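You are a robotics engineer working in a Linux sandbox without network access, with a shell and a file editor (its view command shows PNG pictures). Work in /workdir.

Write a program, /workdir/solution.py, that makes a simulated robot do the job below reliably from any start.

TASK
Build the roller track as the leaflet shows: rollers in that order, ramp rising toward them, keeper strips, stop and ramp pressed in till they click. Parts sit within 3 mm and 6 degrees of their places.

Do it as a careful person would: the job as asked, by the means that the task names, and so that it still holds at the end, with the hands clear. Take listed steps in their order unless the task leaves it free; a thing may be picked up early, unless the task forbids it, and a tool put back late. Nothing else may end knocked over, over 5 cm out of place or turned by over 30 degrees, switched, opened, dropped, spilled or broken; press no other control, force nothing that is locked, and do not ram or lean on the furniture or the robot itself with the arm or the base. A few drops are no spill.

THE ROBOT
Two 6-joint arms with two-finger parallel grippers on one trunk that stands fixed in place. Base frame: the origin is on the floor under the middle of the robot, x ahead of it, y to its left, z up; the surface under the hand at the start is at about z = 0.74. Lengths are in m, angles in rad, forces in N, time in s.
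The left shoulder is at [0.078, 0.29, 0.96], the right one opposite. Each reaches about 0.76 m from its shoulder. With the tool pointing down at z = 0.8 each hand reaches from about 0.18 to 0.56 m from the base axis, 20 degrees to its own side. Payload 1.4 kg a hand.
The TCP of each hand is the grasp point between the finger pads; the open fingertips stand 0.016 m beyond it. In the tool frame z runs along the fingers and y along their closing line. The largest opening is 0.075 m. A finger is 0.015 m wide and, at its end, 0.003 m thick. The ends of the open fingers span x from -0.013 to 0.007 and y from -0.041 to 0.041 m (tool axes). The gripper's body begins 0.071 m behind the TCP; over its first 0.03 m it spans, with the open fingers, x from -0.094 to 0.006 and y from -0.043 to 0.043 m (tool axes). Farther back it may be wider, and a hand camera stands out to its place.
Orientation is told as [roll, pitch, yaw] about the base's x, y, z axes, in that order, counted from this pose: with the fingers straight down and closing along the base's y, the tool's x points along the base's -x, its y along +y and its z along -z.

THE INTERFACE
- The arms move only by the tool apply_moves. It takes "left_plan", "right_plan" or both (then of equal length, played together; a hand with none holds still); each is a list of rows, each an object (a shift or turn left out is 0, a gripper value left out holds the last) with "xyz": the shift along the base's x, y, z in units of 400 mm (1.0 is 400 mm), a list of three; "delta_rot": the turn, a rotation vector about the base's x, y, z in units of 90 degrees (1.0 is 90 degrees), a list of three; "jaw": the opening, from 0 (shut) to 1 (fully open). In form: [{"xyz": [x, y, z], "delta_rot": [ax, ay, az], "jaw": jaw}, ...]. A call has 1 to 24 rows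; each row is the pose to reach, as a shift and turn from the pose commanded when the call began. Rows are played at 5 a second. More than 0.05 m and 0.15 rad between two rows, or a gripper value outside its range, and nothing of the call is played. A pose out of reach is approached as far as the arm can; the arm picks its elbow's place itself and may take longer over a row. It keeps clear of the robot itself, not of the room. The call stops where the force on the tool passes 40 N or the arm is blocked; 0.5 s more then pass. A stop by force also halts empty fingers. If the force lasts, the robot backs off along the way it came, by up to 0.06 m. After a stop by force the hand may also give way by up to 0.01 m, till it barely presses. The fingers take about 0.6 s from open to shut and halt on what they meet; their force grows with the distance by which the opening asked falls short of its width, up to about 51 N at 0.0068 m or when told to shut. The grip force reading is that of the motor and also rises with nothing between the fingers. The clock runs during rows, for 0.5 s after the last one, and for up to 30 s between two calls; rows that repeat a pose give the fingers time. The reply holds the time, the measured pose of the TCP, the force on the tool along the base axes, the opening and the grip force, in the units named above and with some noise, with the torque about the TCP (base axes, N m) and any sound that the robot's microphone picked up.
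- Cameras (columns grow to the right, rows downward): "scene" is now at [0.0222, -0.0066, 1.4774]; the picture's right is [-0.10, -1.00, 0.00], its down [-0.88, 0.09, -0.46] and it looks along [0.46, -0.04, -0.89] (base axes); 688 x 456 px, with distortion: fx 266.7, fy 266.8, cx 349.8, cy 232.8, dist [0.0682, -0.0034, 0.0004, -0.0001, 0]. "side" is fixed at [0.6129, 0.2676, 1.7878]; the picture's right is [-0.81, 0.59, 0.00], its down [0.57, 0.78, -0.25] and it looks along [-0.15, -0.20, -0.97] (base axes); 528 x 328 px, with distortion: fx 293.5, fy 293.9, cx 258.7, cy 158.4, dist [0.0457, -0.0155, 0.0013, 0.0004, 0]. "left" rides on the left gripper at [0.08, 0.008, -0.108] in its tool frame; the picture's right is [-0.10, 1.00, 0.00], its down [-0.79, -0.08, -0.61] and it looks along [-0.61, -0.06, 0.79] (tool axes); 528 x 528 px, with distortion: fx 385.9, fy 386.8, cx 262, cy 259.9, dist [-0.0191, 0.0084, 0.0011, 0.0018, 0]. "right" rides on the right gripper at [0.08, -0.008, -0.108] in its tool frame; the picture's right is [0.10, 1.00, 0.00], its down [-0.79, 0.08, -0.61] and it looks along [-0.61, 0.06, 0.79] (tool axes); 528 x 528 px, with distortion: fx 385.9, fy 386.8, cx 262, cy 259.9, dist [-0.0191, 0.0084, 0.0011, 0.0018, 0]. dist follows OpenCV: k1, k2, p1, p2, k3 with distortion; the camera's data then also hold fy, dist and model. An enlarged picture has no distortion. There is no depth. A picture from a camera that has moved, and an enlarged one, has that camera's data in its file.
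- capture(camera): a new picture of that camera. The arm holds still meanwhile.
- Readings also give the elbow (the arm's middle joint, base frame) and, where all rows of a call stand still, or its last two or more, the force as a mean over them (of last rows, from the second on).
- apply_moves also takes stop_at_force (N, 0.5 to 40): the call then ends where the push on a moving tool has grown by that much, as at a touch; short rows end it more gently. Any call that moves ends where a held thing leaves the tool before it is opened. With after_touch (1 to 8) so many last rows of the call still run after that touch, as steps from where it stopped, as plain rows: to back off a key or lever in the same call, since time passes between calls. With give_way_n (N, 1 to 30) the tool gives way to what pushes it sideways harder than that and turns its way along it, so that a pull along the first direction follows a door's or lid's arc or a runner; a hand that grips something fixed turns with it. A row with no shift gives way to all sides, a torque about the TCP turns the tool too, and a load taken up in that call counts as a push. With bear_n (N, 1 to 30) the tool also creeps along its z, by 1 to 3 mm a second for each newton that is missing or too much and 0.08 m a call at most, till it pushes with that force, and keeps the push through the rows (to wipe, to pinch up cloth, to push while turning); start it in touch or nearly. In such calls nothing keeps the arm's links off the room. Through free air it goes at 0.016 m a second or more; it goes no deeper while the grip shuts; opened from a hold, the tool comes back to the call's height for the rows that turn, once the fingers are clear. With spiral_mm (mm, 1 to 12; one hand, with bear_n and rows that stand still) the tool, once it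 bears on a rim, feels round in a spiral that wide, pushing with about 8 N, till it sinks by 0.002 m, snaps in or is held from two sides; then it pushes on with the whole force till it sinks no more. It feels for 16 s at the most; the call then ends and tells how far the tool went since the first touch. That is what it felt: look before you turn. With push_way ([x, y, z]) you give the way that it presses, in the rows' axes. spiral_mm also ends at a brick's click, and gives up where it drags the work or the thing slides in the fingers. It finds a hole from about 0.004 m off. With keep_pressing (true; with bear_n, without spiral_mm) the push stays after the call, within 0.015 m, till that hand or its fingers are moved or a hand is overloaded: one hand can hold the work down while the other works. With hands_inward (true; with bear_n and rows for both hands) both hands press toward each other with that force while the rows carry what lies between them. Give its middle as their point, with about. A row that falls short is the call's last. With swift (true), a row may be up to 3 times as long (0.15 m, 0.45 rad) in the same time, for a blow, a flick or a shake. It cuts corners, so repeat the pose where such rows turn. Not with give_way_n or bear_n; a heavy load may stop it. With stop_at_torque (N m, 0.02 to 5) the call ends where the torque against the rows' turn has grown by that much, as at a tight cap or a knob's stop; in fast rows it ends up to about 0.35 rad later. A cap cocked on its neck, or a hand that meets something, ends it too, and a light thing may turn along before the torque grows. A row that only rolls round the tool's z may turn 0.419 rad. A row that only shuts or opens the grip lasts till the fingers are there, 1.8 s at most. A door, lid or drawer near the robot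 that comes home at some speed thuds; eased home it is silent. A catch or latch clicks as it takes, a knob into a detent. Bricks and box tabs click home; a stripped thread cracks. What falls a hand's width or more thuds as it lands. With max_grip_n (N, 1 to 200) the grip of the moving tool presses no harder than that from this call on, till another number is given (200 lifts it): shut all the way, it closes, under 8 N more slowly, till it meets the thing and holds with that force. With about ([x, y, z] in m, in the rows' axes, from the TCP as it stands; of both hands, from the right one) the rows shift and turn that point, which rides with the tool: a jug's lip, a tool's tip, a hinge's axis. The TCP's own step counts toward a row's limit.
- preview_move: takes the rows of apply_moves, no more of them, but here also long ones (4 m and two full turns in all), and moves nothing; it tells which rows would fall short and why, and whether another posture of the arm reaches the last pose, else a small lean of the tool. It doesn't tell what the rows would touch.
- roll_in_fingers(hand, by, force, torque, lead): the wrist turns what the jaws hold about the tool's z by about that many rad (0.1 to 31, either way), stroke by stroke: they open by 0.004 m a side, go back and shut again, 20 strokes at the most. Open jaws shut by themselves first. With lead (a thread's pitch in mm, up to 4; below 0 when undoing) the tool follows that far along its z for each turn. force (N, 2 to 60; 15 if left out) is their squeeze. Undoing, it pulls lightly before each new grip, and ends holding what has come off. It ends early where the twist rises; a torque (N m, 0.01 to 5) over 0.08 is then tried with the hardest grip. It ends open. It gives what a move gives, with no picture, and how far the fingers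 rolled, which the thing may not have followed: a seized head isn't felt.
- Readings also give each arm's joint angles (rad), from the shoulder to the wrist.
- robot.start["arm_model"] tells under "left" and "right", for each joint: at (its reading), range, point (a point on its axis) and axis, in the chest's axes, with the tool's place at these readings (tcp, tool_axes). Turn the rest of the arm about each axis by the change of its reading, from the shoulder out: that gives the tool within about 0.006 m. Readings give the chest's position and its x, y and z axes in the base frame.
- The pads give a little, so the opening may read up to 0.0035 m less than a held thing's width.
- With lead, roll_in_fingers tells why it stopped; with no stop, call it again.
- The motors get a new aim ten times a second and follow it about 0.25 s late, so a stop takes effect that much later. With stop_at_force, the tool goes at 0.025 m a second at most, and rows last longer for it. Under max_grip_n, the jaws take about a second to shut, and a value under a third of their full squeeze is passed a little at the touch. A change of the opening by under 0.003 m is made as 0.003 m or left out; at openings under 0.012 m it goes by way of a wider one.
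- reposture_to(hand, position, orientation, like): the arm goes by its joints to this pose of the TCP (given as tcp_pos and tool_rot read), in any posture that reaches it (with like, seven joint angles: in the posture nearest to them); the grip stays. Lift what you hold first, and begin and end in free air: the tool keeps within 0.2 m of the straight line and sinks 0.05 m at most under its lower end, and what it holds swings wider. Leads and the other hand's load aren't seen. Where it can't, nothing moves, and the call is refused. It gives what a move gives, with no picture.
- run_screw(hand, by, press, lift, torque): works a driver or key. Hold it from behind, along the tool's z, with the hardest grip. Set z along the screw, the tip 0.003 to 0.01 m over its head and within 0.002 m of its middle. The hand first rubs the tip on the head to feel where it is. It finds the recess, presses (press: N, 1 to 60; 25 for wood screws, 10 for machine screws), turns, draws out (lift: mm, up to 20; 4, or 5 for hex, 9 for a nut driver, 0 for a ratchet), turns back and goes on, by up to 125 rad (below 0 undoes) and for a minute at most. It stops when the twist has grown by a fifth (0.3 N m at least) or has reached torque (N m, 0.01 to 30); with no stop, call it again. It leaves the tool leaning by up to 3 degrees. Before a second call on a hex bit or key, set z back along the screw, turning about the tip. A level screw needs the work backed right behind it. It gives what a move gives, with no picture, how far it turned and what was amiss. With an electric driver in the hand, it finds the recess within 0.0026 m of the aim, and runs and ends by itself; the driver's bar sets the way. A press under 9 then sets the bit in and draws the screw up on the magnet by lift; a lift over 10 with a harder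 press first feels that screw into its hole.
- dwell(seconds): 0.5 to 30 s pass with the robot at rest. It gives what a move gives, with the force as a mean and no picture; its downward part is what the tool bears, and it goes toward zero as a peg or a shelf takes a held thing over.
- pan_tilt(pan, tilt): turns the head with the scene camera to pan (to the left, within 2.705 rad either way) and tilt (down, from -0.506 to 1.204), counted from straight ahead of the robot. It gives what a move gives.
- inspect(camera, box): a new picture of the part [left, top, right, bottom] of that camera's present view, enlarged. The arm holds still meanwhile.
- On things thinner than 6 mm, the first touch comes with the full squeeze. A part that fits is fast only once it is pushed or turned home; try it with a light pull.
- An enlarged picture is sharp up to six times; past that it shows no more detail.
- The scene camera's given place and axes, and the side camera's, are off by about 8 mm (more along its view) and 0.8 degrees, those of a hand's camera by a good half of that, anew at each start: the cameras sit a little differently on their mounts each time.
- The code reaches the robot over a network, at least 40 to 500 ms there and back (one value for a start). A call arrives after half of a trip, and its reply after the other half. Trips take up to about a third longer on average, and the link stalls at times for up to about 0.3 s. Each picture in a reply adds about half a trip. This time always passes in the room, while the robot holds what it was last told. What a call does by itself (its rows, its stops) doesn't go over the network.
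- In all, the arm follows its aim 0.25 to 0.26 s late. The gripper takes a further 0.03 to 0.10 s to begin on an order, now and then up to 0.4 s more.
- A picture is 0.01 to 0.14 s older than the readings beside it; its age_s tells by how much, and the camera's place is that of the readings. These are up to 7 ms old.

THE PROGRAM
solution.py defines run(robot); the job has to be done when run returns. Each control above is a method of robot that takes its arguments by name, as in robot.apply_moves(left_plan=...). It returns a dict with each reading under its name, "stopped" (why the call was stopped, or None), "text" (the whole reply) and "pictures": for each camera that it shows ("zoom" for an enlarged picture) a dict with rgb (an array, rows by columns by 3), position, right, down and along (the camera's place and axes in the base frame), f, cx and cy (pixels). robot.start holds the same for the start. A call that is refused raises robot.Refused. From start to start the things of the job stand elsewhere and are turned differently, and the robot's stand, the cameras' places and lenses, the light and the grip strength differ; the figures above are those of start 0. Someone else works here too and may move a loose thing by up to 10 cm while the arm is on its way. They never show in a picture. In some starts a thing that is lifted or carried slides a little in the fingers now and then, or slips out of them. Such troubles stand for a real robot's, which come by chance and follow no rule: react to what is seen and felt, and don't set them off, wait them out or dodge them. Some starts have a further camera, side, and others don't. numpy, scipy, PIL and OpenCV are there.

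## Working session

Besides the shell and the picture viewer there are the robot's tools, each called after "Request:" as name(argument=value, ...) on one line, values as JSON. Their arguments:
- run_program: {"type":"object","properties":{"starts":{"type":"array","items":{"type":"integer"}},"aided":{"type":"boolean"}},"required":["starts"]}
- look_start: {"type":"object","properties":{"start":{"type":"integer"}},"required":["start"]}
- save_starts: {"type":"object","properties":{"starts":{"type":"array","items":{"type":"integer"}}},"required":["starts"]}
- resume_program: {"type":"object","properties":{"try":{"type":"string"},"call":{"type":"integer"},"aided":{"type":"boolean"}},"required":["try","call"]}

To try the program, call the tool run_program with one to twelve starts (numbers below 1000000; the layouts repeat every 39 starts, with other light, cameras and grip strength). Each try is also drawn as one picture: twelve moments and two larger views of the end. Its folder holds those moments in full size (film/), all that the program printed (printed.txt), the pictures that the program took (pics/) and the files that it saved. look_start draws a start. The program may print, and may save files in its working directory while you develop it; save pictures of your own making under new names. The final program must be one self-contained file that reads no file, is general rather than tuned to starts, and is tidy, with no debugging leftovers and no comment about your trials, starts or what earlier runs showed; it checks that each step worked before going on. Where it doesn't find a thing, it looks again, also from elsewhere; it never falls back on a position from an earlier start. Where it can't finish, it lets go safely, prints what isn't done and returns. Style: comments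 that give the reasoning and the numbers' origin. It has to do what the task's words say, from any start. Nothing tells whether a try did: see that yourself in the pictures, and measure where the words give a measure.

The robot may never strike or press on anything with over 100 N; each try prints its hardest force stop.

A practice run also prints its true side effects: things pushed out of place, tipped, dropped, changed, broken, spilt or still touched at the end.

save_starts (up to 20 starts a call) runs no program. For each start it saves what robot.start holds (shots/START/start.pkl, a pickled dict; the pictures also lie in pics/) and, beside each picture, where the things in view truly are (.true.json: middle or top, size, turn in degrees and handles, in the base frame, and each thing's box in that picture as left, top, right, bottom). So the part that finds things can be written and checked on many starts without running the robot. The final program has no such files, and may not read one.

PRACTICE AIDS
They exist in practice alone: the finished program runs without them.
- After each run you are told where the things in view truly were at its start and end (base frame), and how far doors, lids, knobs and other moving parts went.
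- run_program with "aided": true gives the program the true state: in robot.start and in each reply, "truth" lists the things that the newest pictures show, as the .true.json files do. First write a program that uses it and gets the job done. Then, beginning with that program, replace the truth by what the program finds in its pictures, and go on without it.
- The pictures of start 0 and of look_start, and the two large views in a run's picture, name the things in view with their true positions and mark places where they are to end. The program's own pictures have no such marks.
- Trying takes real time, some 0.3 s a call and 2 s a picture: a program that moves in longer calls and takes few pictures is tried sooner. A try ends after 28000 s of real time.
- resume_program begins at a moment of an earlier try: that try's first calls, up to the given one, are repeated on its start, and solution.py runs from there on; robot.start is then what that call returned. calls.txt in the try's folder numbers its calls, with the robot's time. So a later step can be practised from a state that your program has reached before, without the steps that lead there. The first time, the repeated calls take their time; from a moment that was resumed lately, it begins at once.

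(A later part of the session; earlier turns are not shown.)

```bash
cd /workdir; cat src/45_survey* src/50_terrain*
```

```text
# ---------------------------------------------------------------- the view from above

VIEW_X, VIEW_Y = (0.10, 0.92), (-0.78, 0.78)  # the bench, as far as it matters to the arms
COARSE = 4  # mm to a pixel in the first search for things


def top_view(pictures):
    """Joins pictures of the scene camera into one that looks straight down, 1 mm to a pixel."""
    eye = pictures[0].told[:3, 3]
    axes = np.array([[0.0, -1, 0], [-1, 0, 0], [0, 0, -1]])
    f, cx, cy = (eye[2] - TABLE) / MM, (VIEW_Y[1] - eye[1]) / MM, (VIEW_X[1] - eye[0]) / MM
    size = (round(np.ptp(VIEW_Y) / MM), round(np.ptp(VIEW_X) / MM))
    total, weights = 0, 1e-9
    for pic in pictures:
        K = np.array([[pic.f[0], 0, pic.c[0]], [0, pic.f[1], pic.c[1]], [0, 0, 1]])
        H = K @ pic.told[:3, :3].T @ axes @ np.linalg.inv([[f, 0, cx], [0, f, cy], [0, 0, 1]])
        x, y = [np.minimum(np.arange(n), np.arange(n)[::-1]).clip(0, 25) / 25 for n in pic.size]
        rgb, weight = pic.rgb, np.outer(y, x).astype(np.float32)
        if pic.dist is not None:  # the whole view only fills in where no enlarged one lies
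            rgb, weight = cv2.undistort(rgb, K, pic.dist), weight * 1e-3
        rgb, weight = [cv2.warpPerspective(a, H, size, flags=cv2.WARP_INVERSE_MAP | how)
                       for a, how in ((rgb, cv2.INTER_CUBIC), (weight, cv2.INTER_LINEAR))]
        total, weights = total + rgb * weight[..., None], weights + weight[..., None]
    return Picture({"rgb": (total / weights + 0.5).astype(np.uint8), "f": f, "cx": cx, "cy": cy, "position": eye,
                    "right": axes[0], "down": axes[1], "along": axes[2]}, "scene")


def disc(width):
    return cv2.getStructuringElement(cv2.MORPH_ELLIPSE, (width, width))


def bench_area(view):
    """Mask of the open mat, and the outline of what stands at its far side (the two cards)."""
    mat = cv2.morphologyEx(view.paint("mat").astype(np.uint8), cv2.MORPH_OPEN, disc(9))
    outer = max(cv2.findContours(mat, cv2.RETR_EXTERNAL, cv2.CHAIN_APPROX_SIMPLE)[0], key=cv2.contourArea)
    area = cv2.fillConvexPoly(np.zeros_like(mat), cv2.convexHull(outer), 1)
    paper = cv2.morphologyEx(view.paint("white").astype(np.uint8), cv2.MORPH_OPEN, disc(7))
    cards = []
    for c in cv2.findContours(paper, cv2.RETR_EXTERNAL, cv2.CHAIN_APPROX_SIMPLE)[0]:
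        x, y, w, h = cv2.boundingRect(c)
        if y < 10 and w > 100:  # they reach out of the view at the top
            cards.append(cv2.convexHull(c)[:, 0])
            cv2.fillConvexPoly(area, cards[-1], 0)
    return cv2.erode(area, disc(7)), cards


def best_boxes(weight, length, width, count, step):
    """Middles (pixels) and headings of the boxes of that size (mm) with the highest mean weight."""
    small = cv2.resize(weight.astype(np.float32), None, fx=1 / COARSE, fy=1 / COARSE, interpolation=cv2.INTER_AREA)
    r = int(np.hypot(length, width) / 2 / COARSE) + 1
    down, right = np.mgrid[-r:r + 1, -r:r + 1] * COARSE
    yaws = np.arange(0, np.pi, step)
    scores = []
    for a in yaws:
        along, across = down * np.cos(a) + right * np.sin(a), right * np.cos(a) - down * np.sin(a)
        kernel = np.prod([np.clip((n / 2 - np.abs(d)) / COARSE + 0.5, 0, 1)
                          for n, d in ((length, along), (width, across))], axis=0)
        scores.append(cv2.filter2D(small, -1, (kernel / kernel.sum()).astype(np.float32), borderType=cv2.BORDER_CONSTANT))
    best, which = np.max(scores, axis=0), np.argmax(scores, axis=0)
    found = []
    for _ in range(count):
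        row, col = np.unravel_index(best.argmax(), best.shape)
        if best[row, col] > 0.15:
            found.append(((np.array([col, row]) + 0.5) * COARSE - 0.5, yaws[which[row, col]], best[row, col]))
        cv2.circle(best, (int(col), int(row)), int(0.8 * min(length, 60) / COARSE), 0, -1)
    return found


def cover(view, things, grow):
    mask = np.zeros(view.rgb.shape[:2], np.uint8)
    for t in things:
        silhouette(view, t.shape, t.T, mask)
    return cv2.dilate(mask, disc(2 * grow + 1)) > 0


def at_first(kind):
    """A fixture's shape before the work begins."""
    return FULL_RACK if kind is ROLLER_RACK else kind.shape


def find_fixture(view, kind, weight, depth_known):
    """A big flat thing (channel, rack or holder) where the weight is highest, with its fit."""
    length, width, height = np.ptp(kind.shape.hull, axis=0)
    fits = []
    for u, yaw, _ in best_boxes(weight, length / MM, width / MM, 2, 2.5 * DEG if kind is TRACK else 5 * DEG):
        p = view.ground(u, TABLE + height / 3)[0]
        for a in (yaw, yaw + np.pi)[:2 if kind is TRACK else 1]:
            T = pose(rot_z(a), [p[0], p[1], TABLE])
            spread = np.diag([0.008, 0.006, 0, 0, 0, 0.03])
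            if not depth_known:  # the camera's place is off by some 10 mm along its view, and by 0.8 degrees
                spread[:3, 2] = T[:3, :3].T @ unit(p - view.at[:3, 3]) * 0.012
                spread[3, 3] = spread[4, 4] = 0.8 * DEG
            fit = fit_shape(view, at_first(kind), inv(view.at) @ T, spread)
            merit = fit.share
            if kind is TRACK:  # the yellow label lies at the stop's end
                label = np.round(view.project(apply(fit.T, box(-195, -85, 2, 13, 3, 3) * MM))).astype(np.int32)
                patch = cv2.fillConvexPoly(np.zeros(weight.shape, np.uint8), cv2.convexHull(label), 1) > 0
                merit += 0.3 * view.paint("yellow")[patch].sum() / max(patch.sum(), 1)
            fits.append((merit, fit))
    fit = max(fits, key=lambda f: f[0], default=(0, None))[1]
    return fit if fit and fit.share > 0.3 else None


def level_camera(view, fits):
    """The camera's height and lean that put all these fitted things flat on the mat."""
    at = view.at
    for _ in range(2):
        H, g = np.diag(np.array([0.012, 0.8 * DEG, 0.8 * DEG]) ** -2), np.zeros(3)
        about = shift(*at[:3, 3])
        for fit in fits:
            T = at @ fit.T
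            flat = pose(rot_z(heading(T[:3, 0])), [T[0, 3], T[1, 3], TABLE])
            # Floor of the error: a model that is 0.3 % too big looks 2 mm too near.
            doubt = np.linalg.inv(fit.info + np.eye(6))[2:5, 2:5] + np.diag([0.001, 0.1 * DEG, 0.1 * DEG]) ** 2
            J = adjoint(inv(flat) @ about)[2:5, 2:5]
            H += J.T @ np.linalg.solve(doubt, J)
            g -= J.T @ np.linalg.solve(doubt, log_pose(inv(flat) @ T)[2:5])
        at = about @ motion(np.r_[0, 0, np.linalg.solve(H, g), 0]) @ inv(about) @ at
    return at


def find_fixtures(view, area):
    """Channel, racks and holders; sets the view's camera right on the way."""
    def share(*names):
        return np.any([view.paint(n) for n in names], axis=0) & (area > 0)

    mat, orange = view.paint("mat"), share("orange")
    weights = {TRACK: share("white") + 0.6 * share("yellow") + 0.3 * share("black") - 0.5 * mat,
               ROLLER_RACK: share("black", "red", "blue") + 0.8 * share("white") + 0.3 * orange - 1.0 * mat,
               STRIP_HOLDER: share("black") + 0.5 * orange - 1.0 * mat}
    found = []
    for kind in (TRACK, ROLLER_RACK, ROLLER_RACK, STRIP_HOLDER, STRIP_HOLDER):
        taken = cover(view, [Thing(k, view.at @ f.T) for k, f in found], 5)
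        fit = find_fixture(view, kind, np.where(taken, -1, weights[kind]), False)
        if fit:
            found.append((kind, fit))
    view.at = level_camera(view, [fit for _, fit in found])
    things = []
    for kind, fit in found:
        T = view.at @ fit.T
        p = view.ground(view.project(fit.T[:3, 3]), TABLE)[0]
        T = inv(view.at) @ pose(rot_z(heading(T[:3, 0])), p)
        fit = fit_shape(view, at_first(kind), T, np.diag([0.0015, 0.0015, 0, 0, 0, 0.005]))
        things.append(Thing(kind, view.at @ fit.T, fit.share))
    return things


def judge(pic, kind, fit, hiders, mask=None):
    """How well a fit explains the picture, from 0 to 1: by its edges, by its colour, and by
    how little of the mask (the colour that is still unexplained) lies right round it."""
    score = fit.share * painted(pic, kind, fit.T, hiders)[0] ** 2 - 0.002 * fit.strain
    if mask is not None:
        u = pic.project(apply(fit.T, kind.shape.hull))
        ring = np.zeros(mask.shape, np.uint8)
        for width, value in ((9, 1), (4, 0)):
            cv2.polylines(ring, [cv2.convexHull(np.round(u).astype(np.int32))], True, value, width)
        inside = silhouette(pic, kind.shape, pic.at @ fit.T, np.zeros_like(ring))
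        score *= 1 - mask[ring > inside].mean() if (ring > inside).any() else 0
    return score


def stances(view, kind, u, yaw, mask, keep):
    """The ways to lie, round the pixel u, whose silhouettes best match the mask."""
    r = int(np.ptp(kind.shape.hull, axis=0).max() / MM * 0.75) + 12
    origin = np.round(u).astype(int) - r
    patch = cv2.getRectSubPix(mask.astype(np.float32), (2 * r + 1, 2 * r + 1), tuple((origin + r).astype(float)))
    patch = cv2.resize(patch, None, fx=0.5, fy=0.5, interpolation=cv2.INTER_AREA)
    yaws = yaw + np.array([0, np.pi]) if kind is KEEPER else np.arange(0, np.pi * (1 if kind.round else 2), 10 * DEG)
    ranked = []
    for rest in kind.rests:
        high = apply(rest, kind.middle)[2]
        for a in yaws:
            T = pose(rot_z(a), view.ground(u, TABLE + high)[0] - high * UP) @ rest
            outline_px = (view.pixels(apply(T, kind.shape.hull)) - origin) / 2 - 5
            shape = np.zeros(np.array(patch.shape) - 10, np.uint8)
            cv2.fillConvexPoly(shape, cv2.convexHull(np.round(outline_px * 8).astype(np.int32)), 1, shift=3)
            rim = cv2.dilate(shape, disc(5)) - shape
            match = cv2.matchTemplate(patch, (shape - 0.5 * rim).astype(np.float32), cv2.TM_CCORR)
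            _, top, _, (col, row) = cv2.minMaxLoc(match)
            # Pixels of the colour that are explained count for, those claimed without it against.
            ranked.append((2 * top - shape.sum(), moved(T, np.array([5 - row, 5 - col, 0]) * 2 * MM)))
    ranked.sort(key=lambda s: -s[0])
    best = []
    for _, T in ranked:
        if len(best) < keep and all(apart(T, other)[1] > 25 * DEG for other in best):
            best.append(T)
    return best


def find_cradled(view, kind, known):
    """The best match for a roller in the free seats of racks and channel, or None."""
    found = []
    hiders = hiders_in(view, known, -1 * MM)
    for t in known:
        for seat in cradles([t]):
            T = inv(view.at) @ seat
            free = all(norm(u.middle - seat[:3, 3]) > 0.02 for u in known if u.kind.round)
            if free and painted(view, kind, T, hiders)[0] > 0.6:
                fit = fit_shape(view, kind.shape, T, play(kind, seat, [0.0015, 0.0015, 0], 0.01), hiders)
                # The empty channel is white and full of edges, too.
                found.append(Thing(kind, seat, fit.share - 0.3 * (t.kind is TRACK and "white" in kind.paints)))
    return max((t for t in found if t.score > 0.3), key=lambda t: t.score, default=None)


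def find_part(view, kind, mask, known):
    """The best match for a part among the pixels of the mask, or None."""
    length, width = {KEEPER: (200, 30), CARTON_STOP: (55, 45)}.get(kind, (38, 38))
    eye, best = view.at[:3, 3], None
    for u, yaw, weight in best_boxes(mask, length, width, 3, 3 * DEG if kind is KEEPER else 30 * DEG):
        if best and (best.score > 0.5 or weight < 0.4):
            break
        near = [t for t in known if t.shape.gap(apply(inv(t.T), view.ground(u, TABLE + 0.02)))[0] < length * MM]
        hiders = hiders_in(view, near, -1 * MM)
        for T in stances(view, kind, u, yaw, mask, 2 if kind.round else 8):
            for loose in (0.1, 1.0)[:1 + bool(near)]:  # next to other things it may lie on them, tipped
                turns = np.array([6, 1.5, 0] if kind is KEEPER else [7, 7, 0]) * loose + [0, 0, 3]
                spread = play(kind, T, [0.004, 0.004, 0], turns * DEG, rot_z(heading(T[:3, 0])))
                fit = fit_shape(view, kind.shape, inv(view.at) @ T, spread, hiders, keep=2)
                lain = grounded(kind, view.at @ fit.T, eye, near)
                fit = fit_shape(view, kind.shape, inv(view.at) @ lain, spread * [0.4, 0.4, 0, 0.2, 0.2, 0.2], hiders, 2)
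                # In doubt, the plain way to lie is the likelier one.
                score = judge(view, kind, fit, hiders, mask) - 0.03 * loose - 0.1 * (lain[2, 2] < -0.5)
                if best is None or score > best.score:
                    best = Thing(kind, lain if kind.round else view.at @ fit.T, score)
    return best if best and best.score > 0.2 else None


def find_parts(view, area, kinds, known):
    """Looks for one part of each of the kinds listed, outside of the known things."""
    found = []
    for kind in kinds:
        things = known + found
        alike = [t for t in things if kind.paints[0] in t.kind.paints or t.kind is TRACK and kind is CARTON_STOP]
        if kind is ENTRY_RAMP:  # shadows and the channel's grooves are dark too
            alike = things
        mask = view.paint(kind.paints[0]) & ~cover(view, alike, 1)
        mask &= (area if kind is not KEEPER else cv2.dilate(area, np.ones((21, 1)), iterations=3)) > 0
        if kind is CARTON_STOP:  # its pad belongs to it
            mask = cv2.morphologyEx(mask.astype(np.uint8), cv2.MORPH_CLOSE, disc(23)) > 0
        part = kind.round and find_cradled(view, kind, things) or find_part(view, kind, mask, things)
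        if part:
            found.append(part)
    return found


# ---------------------------------------------------------------- room to move

GRID = (round(np.ptp(VIEW_X) / MM), round(np.ptp(VIEW_Y) / MM))  # rows and columns, 1 mm each
MARGINS = np.array([1, 2, 3, 5, 8]) * MM
TALL = 0.3  # the cards' and the folding rule's height


def cell(P):
    """Row and column of the height maps for points of the base frame."""
    return tuple(np.clip(((limits[1] - P[..., k]) / MM + 0.5).astype(np.int32), 0, GRID[k] - 1)
                 for k, limits in enumerate((VIEW_X, VIEW_Y)))


def raise_to(heights, shape, T):
    """Raises a height map to the top of a shape."""
    for V, E in zip(shape.corners, shape.planes):
        V, N = apply(T, V), E[:, :3] @ T[:3, :3].T
        d = E[:, 3] - N @ T[:3, 3]
        rows, cols = cell(V)
        r0, c0 = rows.min(), cols.min()
        patch = heights[r0:rows.max() + 1, c0:cols.max() + 1]
        corners = np.c_[cols - c0, rows - r0].astype(np.int32)
        r, c = np.nonzero(cv2.fillConvexPoly(np.zeros(patch.shape, np.uint8), cv2.convexHull(corners), 1))
        xy = np.c_[VIEW_X[1] - (r + r0) * MM, VIEW_Y[1] - (c + c0) * MM]
        roof = N[:, 2] > 0.2
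        top = np.min(-(xy @ N[roof, :2].T + d[roof]) / N[roof, 2], axis=1, initial=V[:, 2].max())
        patch[r, c] = np.maximum(patch[r, c], top)
    return heights


def tall_things(view, area, cards, things):
    """Height map of the cards, which lean back, and of whatever else stands on the far half of the mat."""
    paper = np.zeros_like(area)
    for card in cards:
        cv2.fillConvexPoly(paper, card, 1)
    other = cv2.morphologyEx((area & ~view.paint("mat") & ~cover(view, things, 8)).astype(np.uint8),
                             cv2.MORPH_OPEN, disc(7))
    other[round((VIEW_X[1] - 0.45) / MM):] = 0
    heights = np.maximum(other * TALL, np.minimum(4 * MM * cv2.distanceTransform(paper, cv2.DIST_L2, 3), TALL))
    rows, cols = np.indices((2, 2)).reshape(2, -1) * 800
    places = view.ground(np.c_[cols, rows], TABLE)
    warp = cv2.getPerspectiveTransform(np.c_[cols, rows].astype(np.float32),
                                       ((np.array([VIEW_Y[1], VIEW_X[1]]) - places[:, 1::-1]) / MM).astype(np.float32))
    heights = cv2.warpPerspective(heights.astype(np.float32), warp, GRID[::-1], flags=cv2.INTER_NEAREST)
    return np.where(heights > 0, heights + TABLE, 0).astype(np.float32)


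class Terrain:
    """Heights of what is on the mat, grown by each of the MARGINS. A hand that is clear of a
    height map is clear of it on the whole way straight down, too."""

    def __init__(self, tall, things):
        heights = tall.copy()
        for t in things:
            raise_to(heights, t.shape, t.T)
        self.maps = np.stack([cv2.dilate(heights, disc(2 * round(m / MM) + 1)) + 0.6 * m for m in MARGINS], -1)

    def room(self, P):
        """How many of the MARGINS each point keeps."""
        return (P[..., 2:] > self.maps[cell(P)]).sum(-1)

    def shortfall(self, P):
        """How far points must rise to be clear of the mat and of things, by the widest margin."""
        return float(np.max(np.maximum(self.maps[cell(P) + (-1,)], TABLE) - P[..., 2]))


def gripper_points():
    """Points on the +y finger, from its pad's plane, dense near its tip; and on the rest of the hand."""
    shut = make_gripper(0.0)
    rest, finger = Shape(), Shape()
    for V in shut.corners:
        (finger if V[:, 1].min() >= 0 else rest if V[:, 1].max() > 0 else Shape()).solid(V / MM)
    fine, coarse = finger.done().skin(0.002), finger.skin(0.006)
    return np.vstack([fine[fine[:, 2] > 0.004], coarse[coarse[:, 2] <= 0.004]]), rest.done().skin(0.012)


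FINGER_POINTS, BODY_POINTS = gripper_points()


def finger_points(gap):
    one = FINGER_POINTS + np.multiply.outer(np.asarray(gap) / 2, [0, 1, 0])[..., None, :]
    return np.concatenate([one, one * [1, -1, 1]], -2)


def hand_points(gap):
    return np.vstack([finger_points(gap), BODY_POINTS])
```

```bash
cd /workdir; cat src/55_arm* src/60_calib*
```

```text
# ---------------------------------------------------------------- an arm

# The hand cameras as the pictures' data place them on the tool.
MOUNTS = {"left": pose(rot([-0.4963, -0.5476, 1.6021]), [0.08, 0.0077, -0.107]),
          "right": pose(rot([-0.5335, -0.4839, 1.4159]), [0.08, -0.0079, -0.1075])}
# What may be off between readings and truth, as standard deviations: the shoulder's place and
# turn, the joints' zeros, their give under load (rad per N m, about GIVE), the camera's mount.
GIVE = np.array([0, 0.001, 0.002, 0.01, 0.015, 0.005])
ARM_DOUBT = np.r_[np.array([12, 8, 6]) * MM, np.array([0.8, 1.2, 0.8]) * DEG, np.array([0.7, 1.3, 1.3, 3.5, 2, 2.5]) * DEG,
                  0.5 * GIVE + 0.0007, np.array([2.3, 2.3, 5.4]) * MM, [0.45 * DEG] * 3]
LAG = np.array([0.005, 0.012, 0.010, 0.007, 0.007, 0.007])  # rad by which friction holds each joint back
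RUN_UP = 0.025  # a fine move ends by sinking this far


class Stopped(Exception):
    """A move met something that it should not have met."""


class Link:
    """The robot, and its newest readings."""

    def __init__(self, robot):
        self.robot, self.last = robot, robot.start

    def call(self, control, **arguments):
        self.last = getattr(self.robot, control)(**arguments)
        return self.last

    def picture(self, camera, part=None):
        if part is None:
            return Picture(self.robot.capture(camera=camera)["pictures"][camera], camera)
        return Picture(self.robot.inspect(camera=camera, box=[int(b) for b in part])["pictures"]["zoom"], camera)


class Arm:
    """Poses named T are true ones, in the frame of the survey; q and aim are as the robot counts them."""

    def __init__(self, link, hand):
        self.link, self.hand = link, hand
        self.aim = self.reading
        self.fault = np.zeros(len(ARM_DOUBT))
        self.doubt = np.diag(ARM_DOUBT ** 2)
        self.lag = LAG.copy()
        self.shoulder = shift(0.06, 0.3 * SIDE[hand], 0.96)
        self.held = self.grip = None  # the part in the fingers, and its pose in the tool's frame

    def read(self, name):
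        return np.array(self.link.last[f"{self.hand}_{name}"], float)

    @property
    def reading(self):
        roll, pitch, yaw = self.read("tool_rot")
        return pose(rot_z(yaw) @ rot_y(pitch) @ rot_x(roll) @ DOWN, self.read("tcp_pos"))

    @property
    def q(self):
        return joint_angles(self.hand, self.reading)[0]

    @property
    def gap(self):
        return float(self.read("finger_gap"))

    @property
    def base(self):
        return self.shoulder @ motion(self.fault[:6]) @ inv(self.shoulder)

    @property
    def mount(self):
        return MOUNTS[self.hand] @ motion(self.fault[18:])

    @property
    def T(self):
        return self.tool_at(self.q)

    def bend(self, q):
        """By how much the links' angles differ from the motors'."""
        return self.fault[6:12] + (GIVE + self.fault[12:18]) * gravity_torques(self.hand, q)

    def tool_at(self, q):
        return self.base @ chain(self.hand, q + self.bend(q))[0]

    def angles_for(self, T):
        links = joint_angles(self.hand, inv(self.base) @ T)[0]
        return links - self.bend(links - self.bend(links))

    def leeway(self, T):
        """How far (rad) the poses T (..., 4, 4) keep the arm from its joints' ends and from full stretch."""
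        links, slack = joint_angles(self.hand, inv(self.base) @ T)
        q = links - self.bend(np.array([0, 1.0, 1.0, 0.9, 1.57, 0]))
        straight = np.minimum(q[..., 2], links[..., 2]) - np.arctan2(0.06, 0.245) - 0.12
        return np.where(slack > 0, np.minimum(np.minimum(q - Q_LOW, Q_HIGH - q).min(-1), straight), -1)

    def camera_slopes(self, q):
        """The camera's pose, and its small motions (own frame) by each fault and by each joint."""
        T, P, A = chain(self.hand, q + self.bend(q))
        camera = T @ self.mount
        joints = adjoint(inv(camera)) @ np.vstack([np.cross(P, A).T, A.T])
        camera = self.base @ camera
        base = adjoint(inv(camera) @ self.base @ self.shoulder)
        return camera, np.hstack([base, joints, joints * gravity_torques(self.hand, q), np.eye(6)]), joints

    def look(self, part=None):
        """A picture of the hand's camera, placed by the arm's model."""
        pic = self.link.picture(self.hand, part)
        pic.q = self.q
        pic.at = self.tool_at(pic.q) @ self.mount
        return pic

    def play(self, aims, jaw=None, may_stop=False, **options):
        """Goes through the aims, with rows put in where two lie too far apart for one step."""
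        rows = []
        for a, b in zip([self.aim] + aims, aims):
            far, turn = apart(a, b)
            n = int(max(far / 0.04, turn / 0.13)) + 1
            rows += [blend(a, b, (i + 1) / n) for i in range(n)]
        while rows:
            now, rows = rows[:20], rows[20:]
            plan = [{"xyz": list((T - self.aim)[:3, 3] / 0.4),
                     "delta_rot": list(log_rot(T[:3, :3] @ self.aim[:3, :3].T) / (np.pi / 2))} for T in now]
            if jaw is not None:
                for row in plan:
                    row["jaw"] = float(np.clip(jaw / FULL_GAP, 0, 1))
            reply = self.link.call("apply_moves", **{self.hand + "_plan": plan}, **options)
            self.aim = now[-1]
            if reply["stopped"]:
                self.aim = self.reading  # near enough: fine moves go by the readings
                if not may_stop:
                    raise Stopped(reply["stopped"])
                break
        return self.link.last

    def aim_for(self, T, lead=0.0):
        return chain(self.hand, self.angles_for(T) + lead)[0]

    def fingers(self, gap, **options):
        self.play([self.aim] * 4, gap, **options)

    def nudge(self, d, steps=1, **options):
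        """A straight move from the present aim."""
        return self.play([moved(self.aim, np.multiply(d, (i + 1) / steps)) for i in range(steps)], **options)

    def way_to(self, goal):
        """Poses from here to the goal: the wrist goes straight, its joints turn evenly."""
        ends = [self.T, goal]
        wrists = [apply(T, -WRIST_TO_TCP) for T in ends]
        qa, qb = [joint_angles(self.hand, inv(self.base) @ T)[0] for T in ends]
        n = int(max(apart(*ends)[0] / 0.025, np.abs(qb - qa).max() / 0.08)) + 1
        way = []
        for t in np.linspace(0, 1, n + 1):
            R = (self.base @ chain(self.hand, qa + (qb - qa) * t)[0])[:3, :3]
            way.append(pose(R, wrists[0] + (wrists[1] - wrists[0]) * t + R @ WRIST_TO_TCP))
        return way

    def travel(self, goal, terrain, clear=0.015, jaw=None):
        """Goes to the goal, no higher than keeps the hand and its load clear of everything."""
        points = hand_points(max(self.gap, jaw or 0))[::2]
        if self.held:
            points = np.vstack([points, apply(self.grip, self.held.kind.skin[::3])])
        way = self.way_to(goal)
        heights = np.array([T[2, 3] + max(0.0, terrain.shortfall(apply(T, points)) + clear) for T in way])
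        heights = np.max([np.pad(heights, 2, "edge")[k:k + len(way)] for k in range(5)], axis=0)
        heights = np.minimum(np.maximum.accumulate(heights), np.maximum.accumulate(heights[::-1])[::-1])
        way = [moved(T, (z - T[2, 3]) * UP) for T, z in zip(way, heights)]
        if self.leeway(np.array(way[1:])).min() < -0.1:
            raise Stopped("no way within reach")
        # The arm cuts corners, so it rests a row at the top of the lift and before sinking.
        aims = [self.aim_for(T) for T in way[:1] + way + way[-1:] + [goal]]
        self.play(aims[:2])
        self.play(aims[2:], jaw)

    def settle(self, T, within=0.0004, point=np.zeros(3), tries=6):
        """Brings a point of the tool to where it lies with the tool at T.

        Friction and play leave each joint on the side it came from, so every joint comes
        from a set side, the last stretch is straight down, and what the readings then
        miss is added to the next try's aim.
        """
        q = self.angles_for(T)
        above = self.angles_for(moved(T, RUN_UP * UP))
        side = np.where(q - above < -0.002, -1, 1)
        lead = side * self.lag
        for attempt in range(tries):
            back = above - 4 * side * LAG * [1, 0, 1, 0, 1, 1]
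            way = [above, back, back, (back + above) / 2, above] + list(np.linspace(above, q, 5)[1:]) + [q]
            self.play([chain(self.hand, a + lead)[0] for a in way])
            miss = apply(T, point) - apply(self.T, point)
            if norm(miss * [1, 1, 0.4]) < within * (1 + 0.15 * attempt) and apart(T, self.T)[1] < 12 * within:
                break
            lead = lead + (q - self.q) * (0.9 if attempt == 0 else 0.5)
        self.lag = np.clip(0.7 * self.lag + 0.3 * side * lead, 0, 2 * LAG)
        return attempt, miss


# ---------------------------------------------------------------- where the hands truly are

def compound(things):
    """Several things as one shape, in the base frame."""
    s = Shape()
    for t in things:
        E, R = t.shape.edges, t.T[:3, :3]
        s.edges += list(np.c_[apply(t.T, E[:, :3]), apply(t.T, E[:, 3:6]), E[:, 6:9] @ R.T, E[:, 9:12] @ R.T, E[:, 12:]])
        for V in t.shape.corners:
            s.solid(apply(t.T, V) / MM)
    return s.done()


def root(covariance):
    """A spread (standard motions as columns) with this covariance."""
    return np.linalg.cholesky(covariance + 1e-12 * np.eye(len(covariance)))


def own_hand(arm):
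    """The gripper as a hider in its own camera's pictures."""
    fingers = make_gripper(arm.gap)
    del fingers.planes[-1]  # the camera itself
    return fingers, inv(arm.mount), 1.5 * MM


def view_pose(arm, R, point, distance, pixel=(262, 170)):
    """The tool pose of orientation R whose camera has the point at that pixel (above the fingers)."""
    ray = unit([(pixel[0] - 262) / 386, (pixel[1] - 260) / 386, 1])
    return pose(R, point - R @ apply(arm.mount, ray * distance))


class Calibration:
    """The readings are off by up to 25 mm and 7 degrees. This fits each arm's faults, and small
    corrections to the fixtures' places, to what the hand cameras see of the fixtures."""

    def __init__(self, arms, fixtures):
        self.arms, self.fixtures = arms, fixtures
        self.first = [t.T for t in fixtures]
        self.sights = []  # arm, joint angles, fixture's index (None: the fingers), fit
        self.prior = np.r_[ARM_DOUBT, ARM_DOUBT, [0.001, 0.001, 0.2 * DEG] * len(fixtures)]
        self.x = np.zeros(len(self.prior))

    def solve(self):
        n = len(ARM_DOUBT)
        for _ in range(4):
            H, g = np.diag(self.prior ** -2), -self.x / self.prior ** 2
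            for arm, q, k, fit in self.sights:
                J, own = np.zeros((6, len(self.x))), slice(n * self.arms.index(arm), n * (self.arms.index(arm) + 1))
                back = adjoint(inv(fit.T))
                noise = np.linalg.inv(fit.info + np.eye(6) / 0.05 ** 2)
                if k is None:
                    expected = inv(arm.mount)
                    J[:, own][:, 18:] = -back
                else:
                    camera, faults, joints = arm.camera_slopes(q)
                    expected = inv(camera) @ self.fixtures[k].T
                    J[:, own] = -back @ faults
                    J[[0, 1, 5], 2 * n + 3 * k + np.arange(3)] = 1
                    joints = back @ joints * 0.001  # each joint's play
                    noise += joints @ joints.T + np.diag([0.2 * MM] * 3 + [0.001] * 3) ** 2
                miss, W = log_pose(inv(expected) @ fit.T), np.linalg.inv(noise)
                W /= 1 + miss @ W @ miss / 40 * (len(self.sights) > 12)  # a wrong fit counts for little
                H, g = H + J.T @ W @ J, g + J.T @ W @ miss
            self.x += np.linalg.solve(H, g)
            for i, arm in enumerate(self.arms):
                arm.fault = self.x[n * i:n * i + n].copy()
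                arm.doubt = np.linalg.inv(H)[n * i:n * i + n, n * i:n * i + n]
            for t, T, (x, y, yaw) in zip(self.fixtures, self.first, self.x[2 * n:].reshape(-1, 3)):
                t.T = T @ pose(rot_z(yaw), (x, y, 0))

    def see_fingers(self, arm):
        pic = arm.look()
        spread = adjoint(arm.mount) @ root(arm.doubt[18:, 18:] + np.diag([0.0005] * 3 + [0.002] * 3) ** 2)
        fingers = own_hand(arm)[0]
        fit = fit_shape(pic, fingers, inv(arm.mount), spread)
        if fit.share > 0.5:
            self.sights.append((arm, None, None, fit))
            self.solve()
        return fit.share

    def see_fixtures(self, arm, pic, parts):
        """Finds the whole bench in the picture, then each fixture on its own."""
        camera, faults, joints = arm.camera_slopes(pic.q)
        hand = pic.hand
        rollers = [t for t in parts if t.kind.round]
        pic.at = camera
        doubt = faults @ arm.doubt @ faults.T + joints @ joints.T * 0.002 ** 2
        bench = fit_shape(pic, compound(self.fixtures + rollers), inv(camera), adjoint(camera) @ root(doubt), [hand], 6)
        if bench.share < 0.42:
            return bench.share, []
        pic.at = inv(bench.T)
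        shares = []
        for k, t in enumerate(self.fixtures):
            hiders = [hand] + hiders_in(pic, [u for u in self.fixtures + parts if u is not t], 1.5 * MM)
            spread = np.diag([0.0015] * 3 + [0.5 * DEG] * 3)
            fit = fit_shape(pic, t.shape, bench.T @ t.T, spread, hiders)
            shares.append((round(float(fit.share), 2), int(fit.seen)))
            if fit.share > 0.55 and fit.seen > 500:
                self.sights.append((arm, pic.q, k, fit))
        self.solve()
        return bench.share, shares
```

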